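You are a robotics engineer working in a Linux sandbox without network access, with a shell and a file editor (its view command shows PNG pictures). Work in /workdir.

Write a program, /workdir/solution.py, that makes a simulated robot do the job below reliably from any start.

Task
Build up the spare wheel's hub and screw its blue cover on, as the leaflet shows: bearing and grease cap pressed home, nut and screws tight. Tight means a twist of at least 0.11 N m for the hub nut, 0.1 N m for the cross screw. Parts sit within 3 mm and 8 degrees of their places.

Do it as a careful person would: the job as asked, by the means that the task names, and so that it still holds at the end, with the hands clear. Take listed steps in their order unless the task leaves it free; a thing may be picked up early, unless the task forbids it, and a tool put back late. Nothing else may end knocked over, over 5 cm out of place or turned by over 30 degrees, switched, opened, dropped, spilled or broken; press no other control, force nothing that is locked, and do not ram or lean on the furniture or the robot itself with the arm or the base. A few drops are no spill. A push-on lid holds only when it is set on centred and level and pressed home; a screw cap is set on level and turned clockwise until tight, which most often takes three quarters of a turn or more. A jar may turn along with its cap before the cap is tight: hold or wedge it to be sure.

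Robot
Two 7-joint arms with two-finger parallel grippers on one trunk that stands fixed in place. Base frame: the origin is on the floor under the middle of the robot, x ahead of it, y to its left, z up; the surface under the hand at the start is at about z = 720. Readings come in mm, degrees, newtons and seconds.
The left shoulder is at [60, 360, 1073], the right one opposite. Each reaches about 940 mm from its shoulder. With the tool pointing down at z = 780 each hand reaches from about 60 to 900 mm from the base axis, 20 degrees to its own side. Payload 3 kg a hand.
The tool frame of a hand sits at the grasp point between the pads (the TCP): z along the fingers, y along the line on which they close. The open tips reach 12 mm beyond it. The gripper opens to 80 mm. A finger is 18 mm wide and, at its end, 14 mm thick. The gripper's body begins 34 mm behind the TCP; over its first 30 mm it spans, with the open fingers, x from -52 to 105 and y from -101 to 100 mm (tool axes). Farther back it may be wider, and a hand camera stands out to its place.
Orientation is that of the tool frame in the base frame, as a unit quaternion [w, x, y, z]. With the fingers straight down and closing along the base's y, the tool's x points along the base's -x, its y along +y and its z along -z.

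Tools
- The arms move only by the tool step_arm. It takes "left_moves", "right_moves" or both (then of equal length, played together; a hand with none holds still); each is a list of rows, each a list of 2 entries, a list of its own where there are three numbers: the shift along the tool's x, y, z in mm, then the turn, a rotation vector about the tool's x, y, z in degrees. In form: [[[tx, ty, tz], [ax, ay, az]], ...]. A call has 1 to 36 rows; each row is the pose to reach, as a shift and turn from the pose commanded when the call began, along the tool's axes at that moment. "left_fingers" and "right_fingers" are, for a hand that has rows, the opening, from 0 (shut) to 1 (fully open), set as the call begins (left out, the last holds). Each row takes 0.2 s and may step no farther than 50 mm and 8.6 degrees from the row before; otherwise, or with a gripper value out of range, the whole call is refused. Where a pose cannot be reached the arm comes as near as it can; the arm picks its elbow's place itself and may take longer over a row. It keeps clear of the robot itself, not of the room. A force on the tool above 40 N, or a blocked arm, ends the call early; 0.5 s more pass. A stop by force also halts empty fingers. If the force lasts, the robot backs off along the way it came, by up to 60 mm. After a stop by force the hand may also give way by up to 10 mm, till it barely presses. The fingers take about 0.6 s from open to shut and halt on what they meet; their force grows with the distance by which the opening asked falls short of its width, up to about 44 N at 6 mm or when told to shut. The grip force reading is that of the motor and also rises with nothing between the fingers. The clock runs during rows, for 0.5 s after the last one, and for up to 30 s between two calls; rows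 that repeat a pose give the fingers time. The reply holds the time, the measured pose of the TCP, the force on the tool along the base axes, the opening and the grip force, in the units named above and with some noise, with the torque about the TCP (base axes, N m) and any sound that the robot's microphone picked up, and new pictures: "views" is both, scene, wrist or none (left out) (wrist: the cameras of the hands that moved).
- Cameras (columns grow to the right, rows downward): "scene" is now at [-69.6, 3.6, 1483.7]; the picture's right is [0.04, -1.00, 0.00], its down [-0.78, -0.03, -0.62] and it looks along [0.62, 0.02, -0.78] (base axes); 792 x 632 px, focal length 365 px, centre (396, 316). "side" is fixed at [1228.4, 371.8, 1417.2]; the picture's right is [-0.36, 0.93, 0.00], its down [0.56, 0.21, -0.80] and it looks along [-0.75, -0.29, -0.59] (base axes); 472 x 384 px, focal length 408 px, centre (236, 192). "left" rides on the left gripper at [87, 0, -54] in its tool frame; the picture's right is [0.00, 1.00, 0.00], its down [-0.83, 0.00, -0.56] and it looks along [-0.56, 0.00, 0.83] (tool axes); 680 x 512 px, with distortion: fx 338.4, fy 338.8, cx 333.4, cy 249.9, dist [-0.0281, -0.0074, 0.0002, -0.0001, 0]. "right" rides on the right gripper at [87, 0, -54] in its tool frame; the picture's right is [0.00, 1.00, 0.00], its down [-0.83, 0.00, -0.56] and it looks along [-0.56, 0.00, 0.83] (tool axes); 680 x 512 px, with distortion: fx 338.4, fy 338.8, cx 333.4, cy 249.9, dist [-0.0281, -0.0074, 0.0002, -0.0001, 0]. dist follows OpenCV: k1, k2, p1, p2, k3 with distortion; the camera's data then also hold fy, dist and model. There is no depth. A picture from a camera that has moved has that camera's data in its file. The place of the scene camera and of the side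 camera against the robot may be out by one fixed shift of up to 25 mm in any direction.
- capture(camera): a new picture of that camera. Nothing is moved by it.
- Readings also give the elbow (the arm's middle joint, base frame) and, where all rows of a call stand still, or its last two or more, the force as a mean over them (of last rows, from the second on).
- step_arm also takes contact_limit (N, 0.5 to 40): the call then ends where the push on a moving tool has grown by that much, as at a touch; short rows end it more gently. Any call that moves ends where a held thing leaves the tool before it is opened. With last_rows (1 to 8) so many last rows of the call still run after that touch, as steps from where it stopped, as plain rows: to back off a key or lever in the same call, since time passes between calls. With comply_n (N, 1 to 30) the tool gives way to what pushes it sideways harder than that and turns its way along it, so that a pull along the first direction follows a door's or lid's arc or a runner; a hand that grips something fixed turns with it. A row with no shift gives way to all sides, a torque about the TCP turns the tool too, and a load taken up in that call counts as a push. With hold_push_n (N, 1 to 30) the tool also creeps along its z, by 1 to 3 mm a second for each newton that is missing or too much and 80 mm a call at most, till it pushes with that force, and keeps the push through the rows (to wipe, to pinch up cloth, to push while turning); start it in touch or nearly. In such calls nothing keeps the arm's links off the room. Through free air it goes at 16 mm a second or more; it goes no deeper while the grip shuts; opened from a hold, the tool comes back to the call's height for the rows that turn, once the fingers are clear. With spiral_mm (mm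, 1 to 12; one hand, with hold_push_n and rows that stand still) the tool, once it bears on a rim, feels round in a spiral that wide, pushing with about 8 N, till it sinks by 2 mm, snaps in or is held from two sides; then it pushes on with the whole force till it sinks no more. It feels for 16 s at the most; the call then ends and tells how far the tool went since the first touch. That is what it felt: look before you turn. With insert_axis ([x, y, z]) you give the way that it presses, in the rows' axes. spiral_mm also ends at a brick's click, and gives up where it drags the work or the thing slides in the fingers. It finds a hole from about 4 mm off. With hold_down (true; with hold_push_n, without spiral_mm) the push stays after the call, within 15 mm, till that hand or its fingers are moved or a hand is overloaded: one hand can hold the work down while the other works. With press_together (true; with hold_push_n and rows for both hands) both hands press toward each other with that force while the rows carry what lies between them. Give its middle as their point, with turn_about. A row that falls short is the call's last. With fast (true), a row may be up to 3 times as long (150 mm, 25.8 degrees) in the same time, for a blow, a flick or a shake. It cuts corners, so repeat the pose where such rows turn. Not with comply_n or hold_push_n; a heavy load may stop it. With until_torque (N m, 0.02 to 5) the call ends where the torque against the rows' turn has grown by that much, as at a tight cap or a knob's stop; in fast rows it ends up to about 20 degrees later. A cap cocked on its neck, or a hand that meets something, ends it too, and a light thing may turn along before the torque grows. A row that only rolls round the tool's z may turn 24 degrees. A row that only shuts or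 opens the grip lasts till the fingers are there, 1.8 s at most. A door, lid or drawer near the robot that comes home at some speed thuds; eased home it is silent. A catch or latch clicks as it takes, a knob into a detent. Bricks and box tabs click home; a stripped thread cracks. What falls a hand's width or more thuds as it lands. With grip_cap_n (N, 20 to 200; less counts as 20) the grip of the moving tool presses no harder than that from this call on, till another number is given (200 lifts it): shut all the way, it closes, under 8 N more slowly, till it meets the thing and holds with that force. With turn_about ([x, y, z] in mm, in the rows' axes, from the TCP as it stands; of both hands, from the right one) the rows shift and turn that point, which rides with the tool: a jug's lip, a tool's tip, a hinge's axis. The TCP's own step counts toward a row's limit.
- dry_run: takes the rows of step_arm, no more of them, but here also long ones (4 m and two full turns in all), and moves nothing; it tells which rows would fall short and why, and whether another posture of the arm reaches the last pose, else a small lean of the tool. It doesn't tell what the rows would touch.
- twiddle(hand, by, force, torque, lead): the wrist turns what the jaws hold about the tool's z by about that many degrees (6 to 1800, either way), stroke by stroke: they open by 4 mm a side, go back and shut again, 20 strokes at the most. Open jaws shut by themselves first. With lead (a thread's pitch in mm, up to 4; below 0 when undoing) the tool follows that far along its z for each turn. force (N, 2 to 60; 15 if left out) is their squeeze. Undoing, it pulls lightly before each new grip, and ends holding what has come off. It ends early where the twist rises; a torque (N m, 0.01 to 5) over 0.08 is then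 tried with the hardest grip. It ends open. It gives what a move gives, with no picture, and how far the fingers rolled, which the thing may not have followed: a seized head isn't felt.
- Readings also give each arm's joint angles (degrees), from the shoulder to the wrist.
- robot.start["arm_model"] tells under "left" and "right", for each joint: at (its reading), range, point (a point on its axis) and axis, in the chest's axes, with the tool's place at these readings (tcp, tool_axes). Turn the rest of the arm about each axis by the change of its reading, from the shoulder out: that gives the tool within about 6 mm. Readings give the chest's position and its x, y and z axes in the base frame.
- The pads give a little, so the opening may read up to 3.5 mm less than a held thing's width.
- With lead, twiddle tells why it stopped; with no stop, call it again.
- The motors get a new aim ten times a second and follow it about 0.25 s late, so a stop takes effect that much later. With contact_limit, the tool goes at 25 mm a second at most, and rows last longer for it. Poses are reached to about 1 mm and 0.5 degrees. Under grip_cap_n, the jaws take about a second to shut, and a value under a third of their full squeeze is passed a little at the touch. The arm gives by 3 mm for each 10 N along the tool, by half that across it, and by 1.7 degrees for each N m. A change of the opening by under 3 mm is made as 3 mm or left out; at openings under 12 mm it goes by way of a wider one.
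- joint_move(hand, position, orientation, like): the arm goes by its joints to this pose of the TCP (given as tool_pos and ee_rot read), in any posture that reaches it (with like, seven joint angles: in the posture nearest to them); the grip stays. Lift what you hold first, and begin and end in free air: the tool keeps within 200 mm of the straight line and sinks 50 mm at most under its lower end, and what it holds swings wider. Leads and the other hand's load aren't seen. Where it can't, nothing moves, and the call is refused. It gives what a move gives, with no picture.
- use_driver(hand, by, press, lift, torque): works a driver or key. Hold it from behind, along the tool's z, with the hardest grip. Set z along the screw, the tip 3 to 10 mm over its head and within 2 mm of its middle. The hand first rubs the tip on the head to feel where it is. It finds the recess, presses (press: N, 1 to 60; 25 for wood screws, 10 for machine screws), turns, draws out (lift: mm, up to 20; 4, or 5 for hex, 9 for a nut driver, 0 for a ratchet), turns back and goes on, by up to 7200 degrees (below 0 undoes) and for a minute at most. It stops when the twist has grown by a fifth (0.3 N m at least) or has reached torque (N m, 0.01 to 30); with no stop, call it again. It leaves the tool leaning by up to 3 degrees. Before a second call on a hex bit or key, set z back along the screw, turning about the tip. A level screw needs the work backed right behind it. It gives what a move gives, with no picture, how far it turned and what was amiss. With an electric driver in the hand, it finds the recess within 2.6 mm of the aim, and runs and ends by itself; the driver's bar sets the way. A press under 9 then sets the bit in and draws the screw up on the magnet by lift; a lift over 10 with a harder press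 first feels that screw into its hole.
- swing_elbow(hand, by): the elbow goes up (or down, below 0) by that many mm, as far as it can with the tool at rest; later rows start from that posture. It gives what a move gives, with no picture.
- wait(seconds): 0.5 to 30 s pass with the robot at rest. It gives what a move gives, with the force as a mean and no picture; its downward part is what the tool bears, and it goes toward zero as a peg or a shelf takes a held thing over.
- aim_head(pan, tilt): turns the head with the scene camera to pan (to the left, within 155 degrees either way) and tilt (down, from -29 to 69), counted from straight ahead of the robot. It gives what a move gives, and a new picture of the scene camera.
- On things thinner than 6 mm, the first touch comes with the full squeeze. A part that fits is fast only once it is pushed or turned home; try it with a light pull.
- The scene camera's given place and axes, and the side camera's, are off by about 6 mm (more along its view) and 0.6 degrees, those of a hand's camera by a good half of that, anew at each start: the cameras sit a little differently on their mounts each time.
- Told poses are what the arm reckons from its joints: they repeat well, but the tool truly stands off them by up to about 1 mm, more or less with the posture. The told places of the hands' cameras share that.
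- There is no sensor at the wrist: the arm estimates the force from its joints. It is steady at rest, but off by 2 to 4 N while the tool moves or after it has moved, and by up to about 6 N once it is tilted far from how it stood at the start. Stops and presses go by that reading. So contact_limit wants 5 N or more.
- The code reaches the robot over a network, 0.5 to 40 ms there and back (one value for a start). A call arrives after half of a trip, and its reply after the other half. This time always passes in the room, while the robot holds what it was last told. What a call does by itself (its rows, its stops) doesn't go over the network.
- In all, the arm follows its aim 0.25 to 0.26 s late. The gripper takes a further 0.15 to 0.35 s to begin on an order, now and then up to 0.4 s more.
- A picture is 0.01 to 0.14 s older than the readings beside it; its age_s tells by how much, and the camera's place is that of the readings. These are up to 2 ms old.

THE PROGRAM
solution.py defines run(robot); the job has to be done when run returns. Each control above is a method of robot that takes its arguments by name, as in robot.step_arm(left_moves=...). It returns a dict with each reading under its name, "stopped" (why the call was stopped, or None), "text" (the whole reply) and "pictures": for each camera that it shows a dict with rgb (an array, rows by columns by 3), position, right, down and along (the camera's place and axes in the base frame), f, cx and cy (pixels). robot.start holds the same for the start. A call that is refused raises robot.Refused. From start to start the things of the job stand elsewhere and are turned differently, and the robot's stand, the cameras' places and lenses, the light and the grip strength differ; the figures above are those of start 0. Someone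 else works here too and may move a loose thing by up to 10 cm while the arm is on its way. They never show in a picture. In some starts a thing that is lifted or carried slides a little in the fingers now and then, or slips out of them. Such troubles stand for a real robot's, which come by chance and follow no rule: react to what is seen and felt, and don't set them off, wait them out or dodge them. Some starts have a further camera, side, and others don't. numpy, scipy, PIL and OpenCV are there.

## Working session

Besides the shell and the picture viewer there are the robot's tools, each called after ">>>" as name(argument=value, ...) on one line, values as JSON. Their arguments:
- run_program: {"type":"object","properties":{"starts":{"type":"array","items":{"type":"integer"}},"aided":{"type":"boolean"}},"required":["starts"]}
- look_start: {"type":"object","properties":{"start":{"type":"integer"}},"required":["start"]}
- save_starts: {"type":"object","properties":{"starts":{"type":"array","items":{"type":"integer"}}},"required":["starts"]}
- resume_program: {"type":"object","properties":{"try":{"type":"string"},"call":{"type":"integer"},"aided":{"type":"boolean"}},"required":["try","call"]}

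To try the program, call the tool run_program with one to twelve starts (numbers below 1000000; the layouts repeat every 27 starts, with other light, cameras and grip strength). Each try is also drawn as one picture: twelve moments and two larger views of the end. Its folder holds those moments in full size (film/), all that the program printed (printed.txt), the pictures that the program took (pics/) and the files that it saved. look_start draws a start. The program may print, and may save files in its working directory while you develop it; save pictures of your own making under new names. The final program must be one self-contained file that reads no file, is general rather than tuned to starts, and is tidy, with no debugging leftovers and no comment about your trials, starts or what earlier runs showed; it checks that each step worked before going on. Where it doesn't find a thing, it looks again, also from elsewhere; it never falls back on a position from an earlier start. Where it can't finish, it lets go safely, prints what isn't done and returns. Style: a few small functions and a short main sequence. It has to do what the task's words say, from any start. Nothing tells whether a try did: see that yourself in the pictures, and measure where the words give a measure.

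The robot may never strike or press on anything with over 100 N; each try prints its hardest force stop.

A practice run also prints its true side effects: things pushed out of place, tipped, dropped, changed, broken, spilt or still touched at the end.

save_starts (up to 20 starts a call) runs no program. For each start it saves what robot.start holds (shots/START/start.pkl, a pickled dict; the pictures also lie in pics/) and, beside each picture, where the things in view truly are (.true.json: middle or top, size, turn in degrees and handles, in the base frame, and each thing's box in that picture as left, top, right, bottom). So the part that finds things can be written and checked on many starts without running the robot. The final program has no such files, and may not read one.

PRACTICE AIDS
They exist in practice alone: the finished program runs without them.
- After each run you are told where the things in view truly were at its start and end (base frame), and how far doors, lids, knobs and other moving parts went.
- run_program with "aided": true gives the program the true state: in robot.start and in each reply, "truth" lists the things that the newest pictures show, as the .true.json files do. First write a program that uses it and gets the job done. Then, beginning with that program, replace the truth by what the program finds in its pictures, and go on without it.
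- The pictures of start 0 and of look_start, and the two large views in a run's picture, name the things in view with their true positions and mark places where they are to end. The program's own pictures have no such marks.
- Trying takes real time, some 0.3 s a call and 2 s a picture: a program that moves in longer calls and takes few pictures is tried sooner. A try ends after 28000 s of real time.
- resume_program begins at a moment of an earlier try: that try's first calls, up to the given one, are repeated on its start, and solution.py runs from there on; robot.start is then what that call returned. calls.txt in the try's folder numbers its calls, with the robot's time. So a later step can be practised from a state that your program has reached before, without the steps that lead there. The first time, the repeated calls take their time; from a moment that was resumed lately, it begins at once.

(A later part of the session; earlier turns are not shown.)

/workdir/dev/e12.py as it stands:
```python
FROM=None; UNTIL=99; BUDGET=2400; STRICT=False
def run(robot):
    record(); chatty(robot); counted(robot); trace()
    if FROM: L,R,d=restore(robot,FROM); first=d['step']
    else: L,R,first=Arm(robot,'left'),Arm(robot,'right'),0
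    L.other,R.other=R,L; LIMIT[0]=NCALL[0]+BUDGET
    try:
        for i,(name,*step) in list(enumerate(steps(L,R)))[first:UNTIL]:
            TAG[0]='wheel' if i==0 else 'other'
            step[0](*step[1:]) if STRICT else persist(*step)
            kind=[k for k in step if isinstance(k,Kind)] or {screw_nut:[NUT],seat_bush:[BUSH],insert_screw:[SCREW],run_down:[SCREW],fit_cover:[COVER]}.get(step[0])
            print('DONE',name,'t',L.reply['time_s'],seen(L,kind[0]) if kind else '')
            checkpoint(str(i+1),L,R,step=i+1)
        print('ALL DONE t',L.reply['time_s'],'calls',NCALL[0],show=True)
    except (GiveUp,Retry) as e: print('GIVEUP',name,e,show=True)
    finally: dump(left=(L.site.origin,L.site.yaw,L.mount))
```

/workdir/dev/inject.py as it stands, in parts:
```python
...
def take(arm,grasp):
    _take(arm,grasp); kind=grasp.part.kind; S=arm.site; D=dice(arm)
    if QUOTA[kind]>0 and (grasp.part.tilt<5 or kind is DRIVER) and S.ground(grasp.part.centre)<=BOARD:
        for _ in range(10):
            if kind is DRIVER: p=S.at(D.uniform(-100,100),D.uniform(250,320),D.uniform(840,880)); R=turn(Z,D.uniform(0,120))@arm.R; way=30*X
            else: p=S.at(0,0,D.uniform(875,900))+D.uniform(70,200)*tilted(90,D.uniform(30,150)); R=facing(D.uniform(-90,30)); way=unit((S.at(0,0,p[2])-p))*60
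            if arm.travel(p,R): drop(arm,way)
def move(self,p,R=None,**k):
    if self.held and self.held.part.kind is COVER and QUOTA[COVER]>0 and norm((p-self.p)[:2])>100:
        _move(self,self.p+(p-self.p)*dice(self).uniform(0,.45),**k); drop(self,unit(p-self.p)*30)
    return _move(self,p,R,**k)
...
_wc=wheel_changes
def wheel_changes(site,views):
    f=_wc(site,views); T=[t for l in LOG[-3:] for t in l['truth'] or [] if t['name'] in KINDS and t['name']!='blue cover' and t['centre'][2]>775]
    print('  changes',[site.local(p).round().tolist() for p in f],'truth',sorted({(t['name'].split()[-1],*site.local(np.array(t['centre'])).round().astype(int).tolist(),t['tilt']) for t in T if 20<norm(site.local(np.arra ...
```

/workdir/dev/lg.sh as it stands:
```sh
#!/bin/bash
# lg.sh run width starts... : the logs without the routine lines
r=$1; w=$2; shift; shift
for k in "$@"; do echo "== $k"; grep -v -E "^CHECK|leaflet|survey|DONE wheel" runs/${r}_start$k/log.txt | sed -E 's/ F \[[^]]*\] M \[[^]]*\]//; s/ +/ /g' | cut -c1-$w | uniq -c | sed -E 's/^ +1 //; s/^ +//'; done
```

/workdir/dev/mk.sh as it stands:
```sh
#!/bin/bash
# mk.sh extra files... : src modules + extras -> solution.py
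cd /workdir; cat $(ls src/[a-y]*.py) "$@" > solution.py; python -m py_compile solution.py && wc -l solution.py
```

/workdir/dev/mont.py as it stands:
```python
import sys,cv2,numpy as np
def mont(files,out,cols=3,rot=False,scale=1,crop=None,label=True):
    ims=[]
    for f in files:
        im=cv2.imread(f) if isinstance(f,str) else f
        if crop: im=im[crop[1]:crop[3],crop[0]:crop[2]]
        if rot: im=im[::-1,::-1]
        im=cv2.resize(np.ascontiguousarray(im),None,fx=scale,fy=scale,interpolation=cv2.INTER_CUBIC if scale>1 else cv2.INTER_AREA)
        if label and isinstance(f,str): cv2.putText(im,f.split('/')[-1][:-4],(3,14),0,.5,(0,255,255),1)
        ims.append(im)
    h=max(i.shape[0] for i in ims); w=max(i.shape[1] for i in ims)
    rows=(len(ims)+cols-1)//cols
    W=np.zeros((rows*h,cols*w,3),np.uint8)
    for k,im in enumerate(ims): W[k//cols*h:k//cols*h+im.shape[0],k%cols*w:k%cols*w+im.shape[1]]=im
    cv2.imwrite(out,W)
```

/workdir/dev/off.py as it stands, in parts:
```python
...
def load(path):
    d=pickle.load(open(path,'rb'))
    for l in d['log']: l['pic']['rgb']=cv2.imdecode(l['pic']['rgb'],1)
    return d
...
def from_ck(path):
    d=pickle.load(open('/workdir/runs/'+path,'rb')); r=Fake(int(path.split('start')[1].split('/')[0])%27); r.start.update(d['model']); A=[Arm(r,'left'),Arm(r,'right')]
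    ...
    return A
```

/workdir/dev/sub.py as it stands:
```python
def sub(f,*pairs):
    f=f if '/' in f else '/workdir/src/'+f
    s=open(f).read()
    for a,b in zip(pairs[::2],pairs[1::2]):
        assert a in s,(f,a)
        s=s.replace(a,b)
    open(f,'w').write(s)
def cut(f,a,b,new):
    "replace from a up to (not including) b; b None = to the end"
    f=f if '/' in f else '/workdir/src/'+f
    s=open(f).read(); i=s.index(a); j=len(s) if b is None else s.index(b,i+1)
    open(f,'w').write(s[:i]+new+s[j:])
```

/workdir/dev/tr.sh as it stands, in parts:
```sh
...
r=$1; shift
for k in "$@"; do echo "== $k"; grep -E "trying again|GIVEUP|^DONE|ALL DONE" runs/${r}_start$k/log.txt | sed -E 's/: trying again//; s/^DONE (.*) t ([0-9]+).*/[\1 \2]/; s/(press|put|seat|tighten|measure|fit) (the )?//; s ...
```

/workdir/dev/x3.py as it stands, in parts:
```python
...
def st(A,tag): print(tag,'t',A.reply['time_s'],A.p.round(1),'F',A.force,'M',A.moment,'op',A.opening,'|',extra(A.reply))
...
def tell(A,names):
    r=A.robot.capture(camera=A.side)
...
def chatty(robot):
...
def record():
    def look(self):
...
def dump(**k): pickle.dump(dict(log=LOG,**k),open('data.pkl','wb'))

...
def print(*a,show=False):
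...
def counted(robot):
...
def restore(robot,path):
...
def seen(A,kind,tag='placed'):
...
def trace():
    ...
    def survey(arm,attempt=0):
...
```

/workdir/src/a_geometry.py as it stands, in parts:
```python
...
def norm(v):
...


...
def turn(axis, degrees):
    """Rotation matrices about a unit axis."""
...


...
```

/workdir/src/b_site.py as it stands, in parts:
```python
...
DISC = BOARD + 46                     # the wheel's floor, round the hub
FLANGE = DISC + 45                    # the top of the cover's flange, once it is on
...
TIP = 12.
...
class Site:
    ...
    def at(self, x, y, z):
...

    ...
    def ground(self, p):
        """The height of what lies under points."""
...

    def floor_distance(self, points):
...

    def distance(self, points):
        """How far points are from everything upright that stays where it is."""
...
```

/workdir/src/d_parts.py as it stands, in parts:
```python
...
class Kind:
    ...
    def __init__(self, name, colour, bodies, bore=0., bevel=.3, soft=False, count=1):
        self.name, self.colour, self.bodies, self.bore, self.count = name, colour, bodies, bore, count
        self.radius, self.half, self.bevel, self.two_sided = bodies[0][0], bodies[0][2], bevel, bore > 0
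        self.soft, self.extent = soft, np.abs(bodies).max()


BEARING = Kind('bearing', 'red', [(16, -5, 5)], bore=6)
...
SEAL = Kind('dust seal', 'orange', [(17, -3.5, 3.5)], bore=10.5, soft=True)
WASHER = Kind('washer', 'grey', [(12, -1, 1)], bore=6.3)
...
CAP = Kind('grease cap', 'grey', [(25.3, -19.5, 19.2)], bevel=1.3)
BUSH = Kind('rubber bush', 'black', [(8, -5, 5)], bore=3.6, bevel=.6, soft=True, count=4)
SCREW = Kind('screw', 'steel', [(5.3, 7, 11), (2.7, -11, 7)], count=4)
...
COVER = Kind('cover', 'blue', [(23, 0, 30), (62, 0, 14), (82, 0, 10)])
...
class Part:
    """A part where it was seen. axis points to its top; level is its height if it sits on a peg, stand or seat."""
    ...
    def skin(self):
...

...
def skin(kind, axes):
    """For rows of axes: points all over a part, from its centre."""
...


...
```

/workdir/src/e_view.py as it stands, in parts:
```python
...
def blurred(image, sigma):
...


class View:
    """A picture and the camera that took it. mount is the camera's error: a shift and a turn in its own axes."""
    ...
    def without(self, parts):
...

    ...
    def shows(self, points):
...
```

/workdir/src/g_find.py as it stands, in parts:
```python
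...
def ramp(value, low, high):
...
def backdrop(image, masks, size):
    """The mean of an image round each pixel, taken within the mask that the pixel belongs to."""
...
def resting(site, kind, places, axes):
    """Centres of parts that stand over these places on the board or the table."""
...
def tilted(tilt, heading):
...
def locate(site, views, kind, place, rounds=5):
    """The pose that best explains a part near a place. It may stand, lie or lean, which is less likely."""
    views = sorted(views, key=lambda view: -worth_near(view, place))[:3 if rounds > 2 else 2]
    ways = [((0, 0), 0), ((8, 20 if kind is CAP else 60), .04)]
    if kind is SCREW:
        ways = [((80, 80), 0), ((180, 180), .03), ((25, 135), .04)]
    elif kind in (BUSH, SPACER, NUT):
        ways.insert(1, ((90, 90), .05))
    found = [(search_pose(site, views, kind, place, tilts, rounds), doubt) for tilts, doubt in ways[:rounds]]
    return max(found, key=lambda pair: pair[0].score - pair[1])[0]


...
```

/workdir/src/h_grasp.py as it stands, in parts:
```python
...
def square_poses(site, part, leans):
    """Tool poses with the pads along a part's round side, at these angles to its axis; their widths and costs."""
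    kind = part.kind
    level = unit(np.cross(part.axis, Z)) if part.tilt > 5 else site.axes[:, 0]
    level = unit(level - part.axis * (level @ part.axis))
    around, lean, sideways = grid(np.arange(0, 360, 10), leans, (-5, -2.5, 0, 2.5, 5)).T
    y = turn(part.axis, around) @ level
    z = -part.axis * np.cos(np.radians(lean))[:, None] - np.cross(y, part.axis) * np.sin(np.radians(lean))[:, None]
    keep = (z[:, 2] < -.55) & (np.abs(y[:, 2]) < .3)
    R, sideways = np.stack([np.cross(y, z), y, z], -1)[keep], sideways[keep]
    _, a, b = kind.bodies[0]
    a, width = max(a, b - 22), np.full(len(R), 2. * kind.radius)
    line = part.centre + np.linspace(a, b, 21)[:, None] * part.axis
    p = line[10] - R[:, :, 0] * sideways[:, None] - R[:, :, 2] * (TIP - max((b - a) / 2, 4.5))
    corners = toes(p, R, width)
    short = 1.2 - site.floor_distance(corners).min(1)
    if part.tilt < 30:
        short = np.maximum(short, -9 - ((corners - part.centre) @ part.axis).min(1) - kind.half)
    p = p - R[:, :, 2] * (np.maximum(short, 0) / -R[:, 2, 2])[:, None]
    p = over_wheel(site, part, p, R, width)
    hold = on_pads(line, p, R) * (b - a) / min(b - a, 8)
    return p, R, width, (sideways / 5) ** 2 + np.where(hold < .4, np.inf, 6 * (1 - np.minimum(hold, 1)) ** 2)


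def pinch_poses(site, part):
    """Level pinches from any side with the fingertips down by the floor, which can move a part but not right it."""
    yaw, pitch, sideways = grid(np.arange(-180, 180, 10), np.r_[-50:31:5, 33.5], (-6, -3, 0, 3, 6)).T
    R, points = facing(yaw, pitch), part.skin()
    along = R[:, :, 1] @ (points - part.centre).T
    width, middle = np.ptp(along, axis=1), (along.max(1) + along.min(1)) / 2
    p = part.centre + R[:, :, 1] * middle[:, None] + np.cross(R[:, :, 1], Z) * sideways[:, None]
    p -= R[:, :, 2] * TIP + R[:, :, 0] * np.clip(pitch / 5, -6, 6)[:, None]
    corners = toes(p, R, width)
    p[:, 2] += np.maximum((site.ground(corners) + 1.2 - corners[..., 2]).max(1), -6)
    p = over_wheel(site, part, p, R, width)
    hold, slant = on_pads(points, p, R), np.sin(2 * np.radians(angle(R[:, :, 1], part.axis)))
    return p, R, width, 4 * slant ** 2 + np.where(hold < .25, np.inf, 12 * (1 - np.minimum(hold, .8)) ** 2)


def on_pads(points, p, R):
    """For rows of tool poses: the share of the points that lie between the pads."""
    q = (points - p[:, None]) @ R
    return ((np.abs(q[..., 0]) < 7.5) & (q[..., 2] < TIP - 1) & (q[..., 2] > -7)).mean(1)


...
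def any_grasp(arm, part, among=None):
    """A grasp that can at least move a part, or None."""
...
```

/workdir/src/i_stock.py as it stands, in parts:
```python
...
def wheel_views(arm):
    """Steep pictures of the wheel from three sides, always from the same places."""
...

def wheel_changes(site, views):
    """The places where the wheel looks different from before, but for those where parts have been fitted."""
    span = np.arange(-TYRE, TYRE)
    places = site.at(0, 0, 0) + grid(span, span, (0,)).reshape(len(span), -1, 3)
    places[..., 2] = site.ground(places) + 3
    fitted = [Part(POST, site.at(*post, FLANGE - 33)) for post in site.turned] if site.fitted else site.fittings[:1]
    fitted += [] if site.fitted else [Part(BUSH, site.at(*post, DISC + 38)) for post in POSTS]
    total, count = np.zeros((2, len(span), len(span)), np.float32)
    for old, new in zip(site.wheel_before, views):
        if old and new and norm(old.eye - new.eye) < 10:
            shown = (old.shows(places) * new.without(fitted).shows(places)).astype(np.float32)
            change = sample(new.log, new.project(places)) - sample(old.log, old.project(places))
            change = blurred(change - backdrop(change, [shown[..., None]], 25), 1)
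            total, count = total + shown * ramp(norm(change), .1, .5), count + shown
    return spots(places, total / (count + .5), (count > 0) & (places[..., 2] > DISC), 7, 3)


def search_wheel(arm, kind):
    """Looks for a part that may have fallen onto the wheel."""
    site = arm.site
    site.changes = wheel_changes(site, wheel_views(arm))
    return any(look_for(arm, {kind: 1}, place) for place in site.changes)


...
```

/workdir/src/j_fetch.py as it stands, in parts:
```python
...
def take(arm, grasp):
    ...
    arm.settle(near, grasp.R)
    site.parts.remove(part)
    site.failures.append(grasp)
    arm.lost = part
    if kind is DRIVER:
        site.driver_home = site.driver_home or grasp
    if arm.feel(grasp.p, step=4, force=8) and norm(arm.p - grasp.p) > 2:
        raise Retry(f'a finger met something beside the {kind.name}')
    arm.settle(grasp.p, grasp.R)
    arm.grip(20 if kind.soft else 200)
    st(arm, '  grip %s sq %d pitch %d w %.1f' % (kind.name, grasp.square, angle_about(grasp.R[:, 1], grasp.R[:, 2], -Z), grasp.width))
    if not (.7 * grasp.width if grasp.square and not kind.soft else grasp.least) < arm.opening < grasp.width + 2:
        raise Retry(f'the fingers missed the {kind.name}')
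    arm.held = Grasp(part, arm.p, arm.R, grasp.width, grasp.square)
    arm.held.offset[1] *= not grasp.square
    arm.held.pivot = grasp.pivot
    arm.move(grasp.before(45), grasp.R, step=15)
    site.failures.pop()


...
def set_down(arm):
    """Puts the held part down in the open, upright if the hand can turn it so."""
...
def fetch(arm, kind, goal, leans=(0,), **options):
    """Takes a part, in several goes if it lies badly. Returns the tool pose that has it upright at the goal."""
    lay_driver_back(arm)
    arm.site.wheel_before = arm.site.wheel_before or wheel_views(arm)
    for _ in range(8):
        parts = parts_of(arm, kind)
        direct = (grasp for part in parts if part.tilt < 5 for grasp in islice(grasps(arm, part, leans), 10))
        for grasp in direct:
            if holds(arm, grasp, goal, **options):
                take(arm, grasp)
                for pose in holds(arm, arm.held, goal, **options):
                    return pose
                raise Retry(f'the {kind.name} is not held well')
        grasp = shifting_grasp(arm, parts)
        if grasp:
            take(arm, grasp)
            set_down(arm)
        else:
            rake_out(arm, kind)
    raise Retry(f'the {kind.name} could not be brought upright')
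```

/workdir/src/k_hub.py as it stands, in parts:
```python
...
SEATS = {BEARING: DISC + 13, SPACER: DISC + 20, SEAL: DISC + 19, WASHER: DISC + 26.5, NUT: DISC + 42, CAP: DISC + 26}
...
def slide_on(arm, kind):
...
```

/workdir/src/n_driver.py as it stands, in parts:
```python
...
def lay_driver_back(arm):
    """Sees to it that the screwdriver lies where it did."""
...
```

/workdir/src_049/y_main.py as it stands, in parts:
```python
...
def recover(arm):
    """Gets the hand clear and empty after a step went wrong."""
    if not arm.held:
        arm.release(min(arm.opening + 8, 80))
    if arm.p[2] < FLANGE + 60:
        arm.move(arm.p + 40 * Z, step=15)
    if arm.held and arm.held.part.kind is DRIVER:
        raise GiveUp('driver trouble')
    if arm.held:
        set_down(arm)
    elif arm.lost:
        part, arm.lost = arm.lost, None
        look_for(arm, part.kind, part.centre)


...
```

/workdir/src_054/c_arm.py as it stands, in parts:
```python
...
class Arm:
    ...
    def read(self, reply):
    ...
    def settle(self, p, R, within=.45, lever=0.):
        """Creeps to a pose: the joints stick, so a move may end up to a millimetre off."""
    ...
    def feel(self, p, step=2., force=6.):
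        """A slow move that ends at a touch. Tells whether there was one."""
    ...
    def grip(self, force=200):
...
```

```bash
cd /workdir; python - <<'EOF'
exec(open('/workdir/dev/sub.py').read())
sub('i_stock.py',"backdrop(change, [shown[..., None]], 25)","backdrop(change, [np.dstack([shown] * 3)], 25)")
EOF
cat > dev/q12.py <<'EOF'
exec(open('/workdir/dev/off.py').read())
ims=[]
for k in (5,7,11,13):
    d=load(f'runs/056_start{k}/data.pkl'); L,R=from_ck(f'056_start{k}/ck_1.pkl'); S=L.site
    ls=[l for l in d['log'] if l['side']=='left']; V=lambda l: View(l['pic'],l['mount'],l['opening'])
    i=[n for n,l in enumerate(ls) if l['tag']=='other'][0]
    S.wheel_before=[V(l) for l in ls[i:i+3]]; new=[V(l) for l in ls[-3:]]
    sp=spots
    def spots(places,image,usable,size,count):
        ims.append((image*usable*255).clip(0,255).astype(np.uint8)[::-1,::-1]); print(blurred(image*usable,size*.6).max()); return sp(places,image,usable,size,count)
    print(k,[norm(a.eye-b.eye) for a,b in zip(S.wheel_before,new)],[p.round() for p in wheel_changes(S,new)],[t['centre'] for t in ls[-1]['truth'] if 'bear' in t['name']]); spots=sp
top=np.hstack([cv2.resize(v.picture['rgb'][:,:,::-1],(434,326)) for v in new])
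cv2.imwrite('/tmp/a.png',np.vstack([top,cv2.cvtColor(np.hstack(ims[1:]),cv2.COLOR_GRAY2BGR)]))
EOF
python dev/q12.py
```

```text
0.6761035
5 [np.float64(1.117423285272491), np.float64(0.5428339608618993), np.float64(0.36618760552316737)] [array([427., 172., 781.]), array([429., 187., 781.]), array([452., -13., 829.])] [[427.0, 173.0, 784.0]]
0.65024143
7 [np.float64(0.8037118111458426), np.float64(0.7728826195283568), np.float64(0.6585881791346307)] [array([405., 311., 781.]), array([257., 142., 829.]), array([257., 130., 829.])] [[409.0, 307.0, 784.0]]
0.6994679
11 [np.float64(0.5559574431900367), np.float64(0.8621396146767744), np.float64(1.198816703317692)] [array([437., 143., 786.]), array([681., 154., 829.]), array([679.,  77., 829.])] [[438.0, 144.0, 788.0]]
0.6560441
13 [np.float64(0.6475275152780072), np.float64(0.7610580718508734), np.float64(1.2291786643095146)] [array([489.,  87., 786.]), array([395., 205., 829.]), array([ 488., -127.,  829.])] [[493.0, 90.0, 788.0]]
```

View /tmp/a.png

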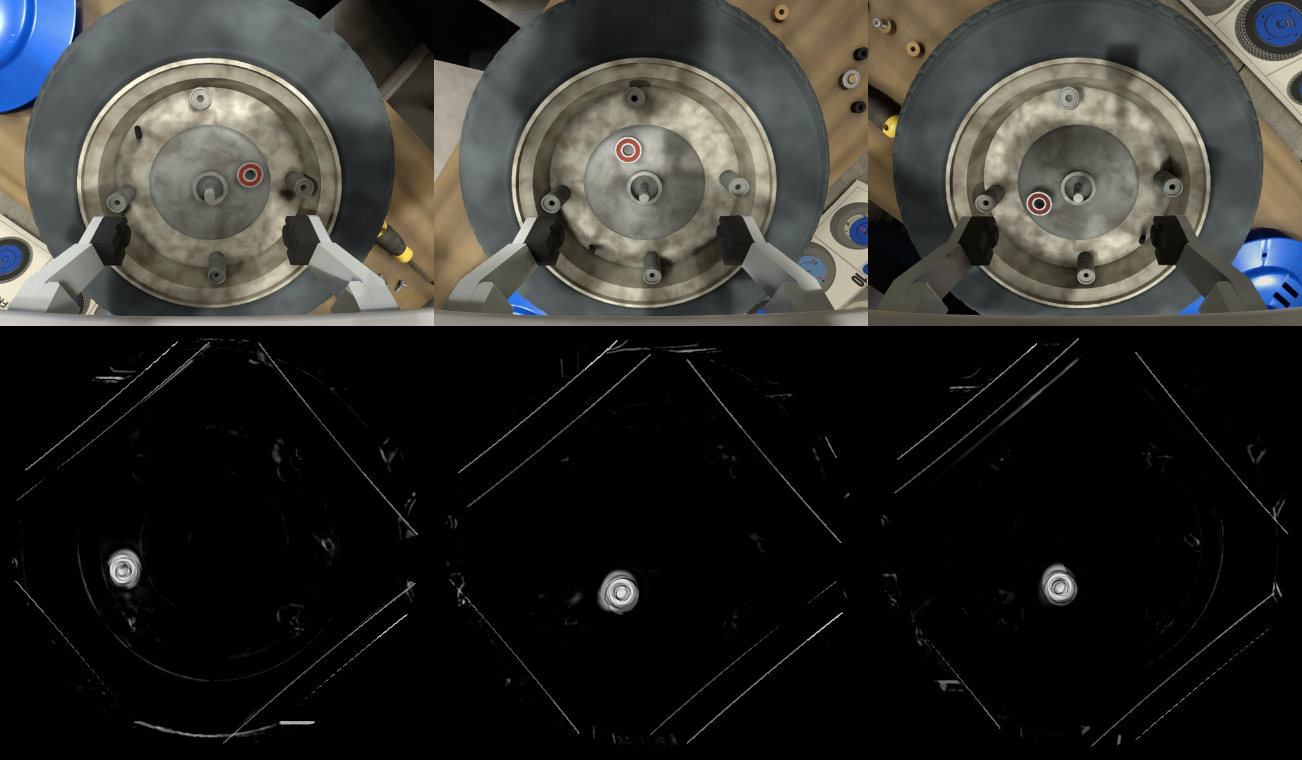

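```bash
cd /workdir; python - <<'EOF'
exec(open('/workdir/dev/sub.py').read())
sub('i_stock.py',"            total, count = total + shown * ramp(norm(change), .1, .5), count + shown",
"            change = cv2.morphologyEx(shown * ramp(norm(change), .1, .5), cv2.MORPH_OPEN, np.ones((3, 3)))\n            total, count = total + change, count + shown",
"shown = (old.shows(places) * new.without(fitted).shows(places)).astype(np.float32)","shown = cv2.erode(old.shows(places) * new.without(fitted).shows(places), np.ones((3, 3))).astype(np.float32)",
"def wheel_changes(site, views):","def wheel_changes(site, views, size):","(places[..., 2] > DISC), 7, 3)","(places[..., 2] > DISC), size, 3)","wheel_changes(site, wheel_views(arm))","wheel_changes(site, wheel_views(arm), max(kind.radius, 7))")
sub('/workdir/dev/inject.py',"def wheel_changes(site,views):\n    f=_wc(site,views)","def wheel_changes(site,views,size):\n    f=_wc(site,views,size)")
EOF
sed -i 's/wheel_changes(S,new)/wheel_changes(S,new,16)/' dev/q12.py; python dev/q12.py | cut -c1-20,90-; dev/mk.sh dev/x3.py dev/inject.py dev/e12.py
```

```text
0.46126732
5 [np.float64(1.11742316737)] [array([431., 177., 781.])] [[427.0, 173.0, 784.0]]
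0.48069352
7 [np.float64(0.80371346307)] [array([411., 308., 781.]), array([257., 135., 829.])] [[409.0, 307.0, 784.0]]
0.5076591
11 [np.float64(0.5553317692)] [array([437., 146., 786.])] [[438.0, 144.0, 788.0]]
0.44613826
13 [np.float64(0.64743095146)] [array([493.,  90., 786.])] [[493.0, 90.0, 788.0]]
2184 solution.py
```

>>> run_program(starts=[7,13], aided=true)

```text
start 7: the program ran to its end; ended at 238 s after 154 calls; force stops 0; side effects: none; picture: runs/057_start7/film.png
truly, at the start (base frame, mm): spacer middle [601.0, 540.0, 737.0], turned -175.0 degrees; dust seal middle [652.0, 560.0, 735.0], turned -30.0 degrees; axle washer middle [562.0, 495.0, 743.0], turned -90.0 degrees; rubber bush middle [491.0, 645.0, 737.0], turned 145.0 degrees; rubber bush middle [460.0, 591.0, 737.0], turned -167.0 degrees; rubber bush middle [487.0, 536.0, 737.0], turned -90.0 degrees; rubber bush middle [605.0, 492.0, 737.0], turned -37.0 degrees; blue cover middle [452.0, -150.0, 772.0], turned -90.0 degrees; ball bearing middle [666.0, 471.0, 737.0], turned 89.0 degrees; hub nut middle [562.0, 555.0, 737.0], turned -90.0 degrees; grease cap middle [589.0, 654.0, 751.0], turned 146.0 degrees; cross screw middle [394.0, 619.0, 736.0], turned 20.0 degrees; cross screw middle [394.0, 589.0, 736.0], turned -82.0 degrees; cross screw middle [432.0, 536.0, 743.0], turned -90.0 degrees; cross screw middle [432.0, 489.0, 743.0], turned -90.0 degrees; spare wheel middle [437.0, 215.0, 779.0], turned -90.0 degrees
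truly, at the end (base frame, mm): spacer middle [601.0, 540.0, 737.0], turned -174.0 degrees; dust seal middle [652.0, 560.0, 735.0], turned -30.0 degrees; axle washer middle [562.0, 457.0, 733.0], turned 103.0 degrees; rubber bush middle [491.0, 645.0, 737.0], turned 145.0 degrees; rubber bush middle [460.0, 591.0, 737.0], turned -166.0 degrees; rubber bush middle [487.0, 536.0, 737.0], turned -90.0 degrees; rubber bush middle [605.0, 492.0, 737.0], turned -37.0 degrees; blue cover middle [452.0, -150.0, 772.0], turned -90.0 degrees; ball bearing middle [459.0, 319.0, 795.0], turned 172.0 degrees; hub nut middle [562.0, 555.0, 737.0], turned -90.0 degrees; grease cap middle [589.0, 654.0, 751.0], turned 146.0 degrees; cross screw middle [395.0, 589.0, 736.0], turned -27.0 degrees; cross screw middle [432.0, 536.0, 743.0], turned -90.0 degrees; cross screw middle [432.0, 489.0, 743.0], turned -90.0 degrees; cross screwdriver middle [483.0, 433.0, 740.0], turned 178.0 degrees; spare wheel middle [437.0, 215.0, 779.0], turned -90.0 degrees
GIVEUP press the bearing in the screwdriver is out of reach

start 13: the program crashed; ended at 390 s after 229 calls; force stops 0; side effects: fw driver is still touched; picture: runs/057_start13/film.png
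truly, at the start (base frame, mm): spacer middle [830.0, 404.0, 725.0], turned -99.0 degrees; dust seal middle [757.0, 499.0, 735.0], turned -105.0 degrees; axle washer middle [662.0, 345.0, 743.0], turned -90.0 degrees; rubber bush middle [738.0, 451.0, 737.0], turned 36.0 degrees; rubber bush middle [502.0, 519.0, 737.0], turned 16.0 degrees; rubber bush middle [652.0, 381.0, 737.0], turned -82.0 degrees; rubber bush middle [703.0, 332.0, 737.0], turned -126.0 degrees; blue cover middle [552.0, -300.0, 772.0], turned -90.0 degrees; ball bearing middle [764.0, 383.0, 737.0], turned -21.0 degrees; hub nut middle [797.0, 323.0, 725.0], turned -179.0 degrees; grease cap middle [647.0, 505.0, 751.0], turned -115.0 degrees; cross screw middle [481.0, 443.0, 736.0], turned 25.0 degrees; cross screw middle [550.0, 521.0, 736.0], turned 139.0 degrees; cross screw middle [532.0, 386.0, 743.0], turned -90.0 degrees; cross screw middle [492.0, 406.0, 736.0], turned -119.0 degrees; spare wheel middle [537.0, 65.0, 779.0], turned -90.0 degrees
truly, at the end (base frame, mm): spacer middle [830.0, 404.0, 725.0], turned -99.0 degrees; dust seal middle [757.0, 499.0, 735.0], turned -105.0 degrees; axle washer middle [641.0, 337.0, 733.0], turned -98.0 degrees; rubber bush middle [738.0, 451.0, 737.0], turned 36.0 degrees; rubber bush middle [573.0, 507.0, 737.0], turned 26.0 degrees; rubber bush middle [652.0, 382.0, 737.0], turned -82.0 degrees; rubber bush middle [703.0, 332.0, 737.0], turned -126.0 degrees; blue cover middle [552.0, -300.0, 772.0], turned -90.0 degrees; ball bearing middle [528.0, 155.0, 785.0], turned 121.0 degrees; hub nut middle [797.0, 323.0, 725.0], turned -179.0 degrees; grease cap middle [647.0, 505.0, 751.0], turned -115.0 degrees; cross screwdriver middle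 [603.0, 463.0, 787.0], turned 86.0 degrees; spare wheel middle [537.0, 65.0, 779.0], turned -90.0 degrees; wheel board middle [532.0, 45.0, 738.0], turned -90.0 degrees; old engine middle [686.0, -756.0, 852.0], turned -90.0 degrees
Traceback (most recent call last):
  File "solution.py", line 2178, in run
    step[0](*step[1:]) if STRICT else persist(*step)
                                      ~~~~~~~^^^^^^^
  File "solution.py", line 2011, in persist
    return step(arm, *details)
  File "solution.py", line 1413, in press_on
    slide_on(arm, kind)
    ~~~~~~~~^^^^^^^^^^^
  File "solution.py", line 1404, in slide_on
    onto_axle(arm, kind)
    ~~~~~~~~~^^^^^^^^^^^
  File "solution.py", line 1399, in onto_axle
    pose = fetch(arm, kind, arm.site.at(0, 0, SEATS[kind]), **options)
  File "solution.py", line 1387, in fetch
    rake_out(arm, kind)
    ~~~~~~~~^^^^^^^^^^^
  File "solution.py", line 1968, in rake_out
    rake(arm, stations)
    ~~~~^^^^^^^^^^^^^^^
  File "solution.py", line 1947, in rake
    end = stroke(arm, stations)
  File "solution.py", line 1936, in stroke
    free = free and arm.move(p, R, step=5, contact_limit=8)
                    ~~~~~~~~^^^^^^^^^^^^^^^^^^^^^^^^^^^^^^^
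  File "solution.py", line 2163, in move
    return _move(self,p,R,**k)
  File "solution.py", line 273, in move
    return self.move(p, R, step, **options)
           ~~~~~~~~~^^^^^^^^^^^^^^^^^^^^^^^
TypeError: move() takes from 2 to 3 positional arguments but 4 were given
```

```bash
cd /workdir; dev/lg.sh 057 200 7 13 | sed 's/np.float64//g' | cut -c1-200 | awk 'NR<62'
```

```text
== 7
POSTURE [ 31. -2. -6. 148. -15. 46. -34.] [-14. 0. 14. -0. 1. 0. -1.] None
DONE measure the wheel t 23.4 
POSTURE [-20. -2. 4. 150. 0. 32. -16.] [ 8. -0. -8. 0. -0. -0. 0.] None
again t 78.7 True bearing(228,255|0|1.55) err [ 0.4 -0.4 0. ]/0 0.91 0.79 [ 0.1 -1.3]
grip bearing sq 1 pitch 0 w 32.0 t 88.0 [666.7 470.6 745.6] op 30.3 | 
INJECT bearing [ 63. 89. 873.]
a part slipped out: trying again
changes [[26.0, 107.0, 781.0]] truth [('bearing', 21, 103, 795, 96)]
look_for ['bearing'] [ 26. 107. 781.] []
changes [[26.0, 107.0, 781.0]] truth [('bearing', 21, 103, 795, 96)]
look_for ['bearing'] [ 26. 107. 781.] []
POSTURE [-20. -2. 4. 150. 0. 32. -16.] [-10. -0. 10. 0. 1. -0. -0.] None
again t 213.5 True screwdriver(-99,311|87|1.33) err [ 0.7 -13.6 -2.7]/0 0.58 0.00 [-0.5 0.3]
grip screwdriver sq 1 pitch 9 w 33.5 t 219.3 [337.8 467.4 751.2] op 32.9 | 
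INJECT screwdriver [ 69. 252. 855.]
a part slipped out: trying again
look_for ['screwdriver'] [ 69. 252. 855.] ['screwdriver(59,219|86|1.28) err [14. 1.5 4.3]/157']
GIVEUP press the bearing in the screwdriver is out of reach
== 13
DONE measure the wheel t 23.7 
again t 76.5 True bearing(226,318|0|1.40) err [-1.6 -0.3 0. ]/0 1.48 1.36 [-0.4 0.2]
grip bearing sq 1 pitch 0 w 32.0 t 84.6 [762.3 382.7 745.5] op 30.5 | 
INJECT bearing [ -7. 29. 884.]
a part slipped out: trying again
changes [[-12.0, 84.0, 781.0], [87.0, -171.0, 829.0]] truth [('bearing', -13, 81, 786, 8)]
look_for ['bearing'] [-12. 84. 781.] ['bearing(-14,81|0|1.33) err [-1.5 0.2 2. ]/8']
again t 111.8 True bearing(-14,82|0|1.33) err [-1.1 0.9 2. ]/8 1.46 1.34 [0.9 1.7]
grip bearing sq 1 pitch 0 w 32.0 t 116.1 [521.9 146.7 796.2] op 30.5 | 
STOP call 85 stopped (left hand): the held thing left the tool; the commanded pose is now the left [522.0, 106.0, 930.9] [-1.2, -0.9, -2.9] [23.2, 8.1, 5.7, 131.0, -1.7, 41.1, -80.1] onto_axle>lower>h
a part slipped out: trying again
changes [[32.0, 89.0, 781.0], [89.0, -61.0, 781.0], [86.0, -170.0, 829.0]] truth [('bearing', 31, 88, 784, 0)]
look_for ['bearing'] [ 32. 89. 781.] ['bearing(29,88|0|1.42) err [-1. 0.4 -1. ]/0']
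again t 150.3 True screwdriver(-99,312|86|1.38) err [ -0.1 -13.1 -2.7]/0 0.92 0.00 [-0.9 -0. ]
grip screwdriver sq 1 pitch 0 w 33.5 t 161.9 [436.9 321.2 750.1] op 33.0 | 
POSTURE [ -6. -1. 7. 155. 7. 33. -70.] [ 8. 0. -8. -0. 0. 0. -0.] None
INJECT screwdriver [-92. 332. 857.]
a part slipped out: trying again
look_for ['screwdriver'] [-92. 332. 857.] ['screwdriver(-93,333|86|1.24) err [ 5.9 8.5 -2.7]/0']
again t 183.3 True screwdriver(-93,333|86|1.24) err [ 4. -13.3 -2.7]/0 0.91 0.00 [0.2 0.7]
grip screwdriver sq 1 pitch 0 w 33.5 t 192.9 [464.2 342. 751.2] op 33.0 | 
INJECT screwdriver [ 53. 321. 837.]
a part slipped out: trying again
look_for ['screwdriver'] [ 53. 321. 837.] ['screwdriver(37,333|86|1.28) err [ 9.5 -8.1 -0.7]/94']
again t 212.7 True screwdriver(37,333|86|1.28) err [ 9.7 -8.2 -0.7]/94 0.77 0.00 [ 0.4 -0.3]
grip screwdriver sq 1 pitch 0 w 33.5 t 217.9 [628.7 374. 750.4] op 28.8 | 
point down ((0.22674437542053658), (60.0))
swivel t 235.7 [645.3 255.3 952.6] op 29.4 | 
tip [ 1.49 -0.17 177.51] 0.25
tip touch t 246.4 [607.1 426. 905.8] op 29.4 | stopped in row 21 (left hand): the force on the tool changed by as much as was asked; the 
tip [ 3.09 0.23 174.08] 0.26
driver mid in tool [-0.6 3.7 71.6] model [ 1.3 0.1 72.9] op 29.4 87 -176.0
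swivel t 261.8 [439.8 322.3 752.1] op 29.4 | 
look_for ['screwdriver'] [-99. 312. 744.] ['screwdriver(-95,314|86|1.26) err [ -3. -13.6 0.3]/101']
again t 290.3 True screwdriver(-95,314|86|1.26) err [ -3.3 -13.6 0.3]/101 0.76 0.00 [-0.8 0. ]
grip screwdriver sq 1 pitch 0 w 33.5 t 297.2 [442.2 323.3 750.3] op 28.8 | 
point down ((0.23274691693867056), (60.0))
POSTURE [ 36. -1. -32. 129. -1. 52. 74.] [-28. 0. 28. -0. 1. 0. -1.] None
swivel t 318.9 [646.9 255.8 949.5] op 29.4 | 
tip [ 3.31 0.18 173.71] 0.28
tip touch t 328.6 [608.6 427. 905.5] op 29.4 | stopped in row 16 (left hand): the force on the tool changed by as much as was asked; the 
```

```bash
cd /workdir; grep -E "RAKE|^   tip" runs/057_start13/log.txt | cut -c1-170 | head -8; cat > dev/q13.py <<'EOF'
exec(open('/workdir/dev/off.py').read())
L,R=from_ck('057_start13/ck_1.pkl'); S=L.site
for kind in (BEARING,SEAL,WASHER,BUSH,SCREW,CAP):
    if kind is SCREW: S.fitted=[Part(COVER,S.at(0,0,FLANGE))]
    rows=[]
    for r in (35,50,70,85,95,105,115) if kind is not SCREW else (90,100,115,128,135,150):
        row=''
        for h in (50,60,70,80,90,135-20,180):
            ax=Z if kind is not SCREW else tilted(80,h*7)
            c=resting(S,kind,(S.at(0,0,0)+r*tilted(90,h))[None],ax[None])[0]; p=Part(kind,c,ax); S.parts=[p]
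            if min([f.distance(p.skin()).min() for f in S.fittings if not S.fitted]+[S.distance(p.skin()).min()+(3 if S.fitted else 0)])<0: row+=' '; continue
            row+='+' if any_grasp(L,p) else '-'
        rows.append('%d:%s'%(r,row))
    print(kind.name,'|'.join(rows))
EOF
time python dev/q13.py
```

```text
RAKE [('bearing', array([ 30.,  89., 783.]), 0)]
   tip [  8.9  81.5 779.2] F [-0.8 -0.7 -2.3] None bear(-7,90,85|2,121)
RAKE []
bearing 35:       |50:+++++++|70:+++++++|85: ++++++|95:  -++-+|105:  -++-+|115:       
dust seal 35:       |50:+++++++|70:+++++++|85: ++++++|95:  --+-+|105:  -----|115:       
washer 35:       |50:-------|70:-------|85: --++-+|95: ------|105: ------|115:       
rubber bush 35:+++++++|50:+++++++|70:+++++++|85: ++++++|95: -+++++|105: -+++-+|115: ------
screw 90:+ ++ + |100:+++++++|115:+++++++|128:+++++++|135:+++++++|150:+++++++
grease cap 35:       |50:       |70:       |85:       |95:       |105:+++++++|115:+++++++
real	4m50.557s
user	4m7.970s
sys	0m27.061s
```

```bash
cd /workdir; python - <<'EOF'
exec(open('/workdir/dev/sub.py').read())
sub('d_parts.py',"        self.soft, self.extent = soft, np.abs(bodies).max()\n","        self.soft, self.extent = soft, np.abs(bodies).max()\n        self.toe_gap = 1.2 if self.half > 2 else .3   # how near to the floor the fingertips go for it\n")
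sub('h_grasp.py',"short = 1.2 - site.floor_distance(corners)","short = kind.toe_gap - site.floor_distance(corners)",
"(site.ground(corners) + 1.2 - corners[..., 2])","(site.ground(corners) + part.kind.toe_gap - corners[..., 2])",
"on_pads(line, p, R)","on_pads(kind, line, p, R)","on_pads(points, p, R), np.sin","on_pads(part.kind, points, p, R), np.sin","def on_pads(points, p, R):","def on_pads(kind, points, p, R):",
"(q[..., 2] < TIP - 1)","(q[..., 2] < TIP - min(kind.toe_gap, 1))",
"leans, (-5, -2.5, 0, 2.5, 5)).T","leans, (-7, -5, -2.5, 0, 2.5, 5, 7)).T","(sideways / 5) ** 2 + np.where","(sideways / 5) ** 2 + 4 * (np.abs(sideways) > 5) + np.where")
sub('j_fetch.py',"""    arm.settle(grasp.p, grasp.R)
    arm.grip(""","""    arm.settle(grasp.p, grasp.R)
    if kind is WASHER and not part.level:
        arm.feel(grasp.p - 3 * Z, step=.5, force=5)
        st(arm, '  floor %.1f' % (arm.p[2] - grasp.p[2]))
    arm.grip(""","""    lay_driver_back(arm)
    arm.site.wheel_before""","""    if arm.held:
        lay_driver_back(arm)
    arm.site.wheel_before""")
sub('g_find.py',"""        ways.insert(1, ((90, 90), .05))
""","""        ways.insert(1, ((90, 90), .05))
    elif kind is not CAP:
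        ways.append(((60, 90), .08))
""")
sub('/workdir/dev/inject.py',"def move(self,p,R=None,**k):","def move(self,p,R=None,step=45.,**k):\n    k['step']=step",
"p=S.at(D.uniform(-100,100),D.uniform(250,320),D.uniform(840,880)); R=turn(Z,D.uniform(0,120))@arm.R; way=30*X","p=arm.p+[D.uniform(0,70),D.uniform(0,30),D.uniform(20,60)]; R=turn(Z,D.uniform(0,40))@arm.R; way=20*X")
EOF
cat > dev/e19.py <<'EOF'
def run(robot):
    record(); chatty(robot); counted(robot); trace()
    L,R,d=restore(robot,'057_start7/ck_1.pkl'); S=L.site
    try:
        for i in range(4):
            fetch(L,WASHER,S.at(0,0,SEATS[WASHER])); T=tell(L,['axle washer']); print('  held',[((np.array(t['centre'])-L.p)@L.R).round(1) for t in T],L.held.offset)
            set_down(L)
        slide_on(L,WASHER); print(seen(L,WASHER))
    except (GiveUp,Retry) as e: print('GIVEUP',e,show=True)
    finally: dump(left=(L.site.origin,L.site.yaw,L.mount))
EOF
dev/mk.sh dev/x3.py dev/e19.py; grep CHECKP runs/057_start7/log.txt
```

```text
2159 solution.py
CHECKPOINT 1 call 19
```

>>> resume_program(try="057_start7", call=19, aided=true)

```text
start 7: the program ran to its end; ended at 245 s after 166 calls; force stops 0; side effects: none; picture: runs/058_start7/film.png
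truly, at the start (base frame, mm): spacer middle [601.0, 540.0, 737.0], turned -175.0 degrees; dust seal middle [652.0, 560.0, 735.0], turned -30.0 degrees; axle washer middle [562.0, 495.0, 743.0], turned -90.0 degrees; rubber bush middle [491.0, 645.0, 737.0], turned 145.0 degrees; rubber bush middle [460.0, 591.0, 737.0], turned -167.0 degrees; rubber bush middle [487.0, 536.0, 737.0], turned -90.0 degrees; rubber bush middle [605.0, 492.0, 737.0], turned -37.0 degrees; blue cover middle [452.0, -150.0, 772.0], turned -90.0 degrees; ball bearing middle [666.0, 471.0, 737.0], turned 89.0 degrees; hub nut middle [562.0, 555.0, 737.0], turned -90.0 degrees; grease cap middle [589.0, 654.0, 751.0], turned 146.0 degrees; cross screw middle [394.0, 619.0, 736.0], turned 20.0 degrees; cross screw middle [394.0, 589.0, 736.0], turned -82.0 degrees; cross screw middle [432.0, 536.0, 743.0], turned -90.0 degrees; cross screw middle [432.0, 489.0, 743.0], turned -90.0 degrees; spare wheel middle [437.0, 215.0, 779.0], turned -90.0 degrees
truly, at the end (base frame, mm): spacer middle [601.0, 540.0, 737.0], turned -174.0 degrees; dust seal middle [652.0, 560.0, 735.0], turned -30.0 degrees; axle washer middle [437.0, 215.0, 784.0], turned -85.0 degrees; rubber bush middle [491.0, 645.0, 737.0], turned 145.0 degrees; rubber bush middle [460.0, 591.0, 737.0], turned -167.0 degrees; rubber bush middle [487.0, 536.0, 737.0], turned -90.0 degrees; rubber bush middle [605.0, 492.0, 737.0], turned -37.0 degrees; blue cover middle [452.0, -150.0, 772.0], turned -90.0 degrees; ball bearing middle [666.0, 471.0, 737.0], turned 89.0 degrees; hub nut middle [562.0, 555.0, 737.0], turned -90.0 degrees; grease cap middle [589.0, 654.0, 751.0], turned 146.0 degrees; spare wheel middle [437.0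, 215.0, 779.0], turned -90.0 degrees; wheel board middle [432.0, 195.0, 738.0], turned -90.0 degrees; cross screwdriver middle [337.0, 540.0, 747.0], turned 90.0 degrees; leaflet middle [809.0, 249.0, 853.0], turned -92.0 degrees; old engine middle [586.0, -606.0, 852.0], turned -90.0 degrees
```

```bash
cd /workdir; dev/lg.sh 058 200 7 | cut -c1-170
```

```text
== 7
again t 79.5 True washer(125,280|0|1.75) err [ 0.5 -0.1 0. ]/0 1.92 0.00 [0. 0.2]
grip washer sq 1 pitch 0 w 24.0 t 88.7 [562.9 494.8 751.2] op 22.5 | 
truth [('axle washer', [561.0, 494.0, 787.0], 0, -90.0)]
held [array([-1.2, -0.2, 8. ])] [-0.22 -0. 8.16]
set down washer True [ 73. 273. 747.]
look_for ['washer'] [ 70. 270. 738.] ['washer(69,268|0|1.96) err [ 0.9 -0.7 0. ]/0']
again t 117.7 True washer(69,268|0|1.96) err [ 1. -0.5 0. ]/0 1.91 1.79 [0.3 0.6]
floor -0.2 t 125.2 [507.1 483.5 744.1] op 33.5 | stopped in row 7 (left hand): the force on the tool changed by as much as was asked; the c
grip washer sq 1 pitch 0 w 24.0 t 126.8 [506.1 483.2 744.2] op 22.5 | 
truth [('axle washer', [507.0, 484.0, 778.0], 0, -84.0)]
held [array([ 0.7, -0.4, 10.7])] [ 0.31 0. 11.2 ]
set down washer True [ 70. 270. 746.]
POSTURE [-25. -2. 10. 150. 0. 32. -86.] [ 8. 0. -8. 0. -0. 0. 0.] None
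look_for ['washer'] [ 70. 270. 732.] ['washer(70,270|0|1.96) err [ 0.7 -0.4 0. ]/0']
again t 154.5 True washer(70,270|0|1.96) err [ 0.8 -0.2 0. ]/0 1.91 1.79 [0.3 0.5]
floor -0.1 t 157.4 [507.9 485.2 744.2] op 34.5 | stopped in row 2 (left hand): the force on the tool changed by as much as was asked; the c
grip washer sq 1 pitch 0 w 24.0 t 158.9 [507.9 485.2 744.2] op 22.5 | 
truth [('axle washer', [507.0, 484.0, 778.0], 1, -84.0)]
held [array([-0.5, -0.3, 10.7])] [-0.44 -0. 11.2 ]
set down washer True [ 70. 270. 746.]
look_for ['washer'] [ 70. 270. 733.] ['washer(70,270|0|1.95) err [ 0.9 -0.4 0. ]/0']
again t 186.4 True washer(70,270|0|1.95) err [ 0.9 -0.1 0. ]/0 1.91 1.79 [0.2 0.7]
floor -0.0 t 193.3 [508.1 484.9 744.3] op 34.5 | stopped in row 4 (left hand): the force on the tool changed by as much as was asked; the c
grip washer sq 1 pitch 0 w 24.0 t 194.9 [508.1 484.9 744.3] op 22.5 | 
truth [('axle washer', [507.0, 485.0, 778.0], 1, -84.0)]
held [array([ 0.6, 0.3, 10.6])] [ 0.04 -0. 11.3 ]
set down washer True [ 70. 270. 746.]
look_for ['washer'] [ 70. 270. 733.] ['washer(69,270|0|1.97) err [ 0.3 -0.4 0. ]/0']
again t 223.4 True washer(69,270|0|1.97) err [ 0.4 -0.2 0. ]/0 1.90 1.78 [0.2 0.3]
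floor -0.2 t 228.3 [507. 484.8 744.1] op 34.5 | stopped in row 5 (left hand): the force on the tool changed by as much as was asked; the c
grip washer sq 1 pitch 0 w 24.0 t 229.9 [507.1 484.8 744.1] op 22.4 | 
[([-0.5, 0.5, 784.0], 0, -85.0)]
```

```bash
cd /workdir; dev/mk.sh dev/x3.py dev/inject.py dev/e12.py; cat > dev/inj.sh <<'EOF'
#!/bin/bash
# inj.sh run starts : what followed each drop
r=$1; shift
for k in "$@"; do echo "== $k"; grep -E "INJECT|changes|look_for|trying|GIVEUP|^DONE|ALL DONE|RAKE|set down|survey|cover \[" runs/${r}_start$k/log.txt | grep -v "slipped out" | sed -E 's/: trying again//; s/^DONE (.*) t ([0-9]+).*/[\1 \2]\n/; s/^  survey.*/survey/; s/  look_for \[[^]]*\] \[[^]]*\]/ L/; s/\.0//g; s/  set down .* (True|False).*/ put-\1/; s/array//g; s/ err \[[^]]*\]//g; s/ +/ /g' | tr -d "'" | awk '{if($0=="")print ""; else printf "%s;",substr($0,1,130)}' | cut -c1-${W:-700}; done
EOF
chmod +x dev/inj.sh
```

```text
2192 solution.py
```

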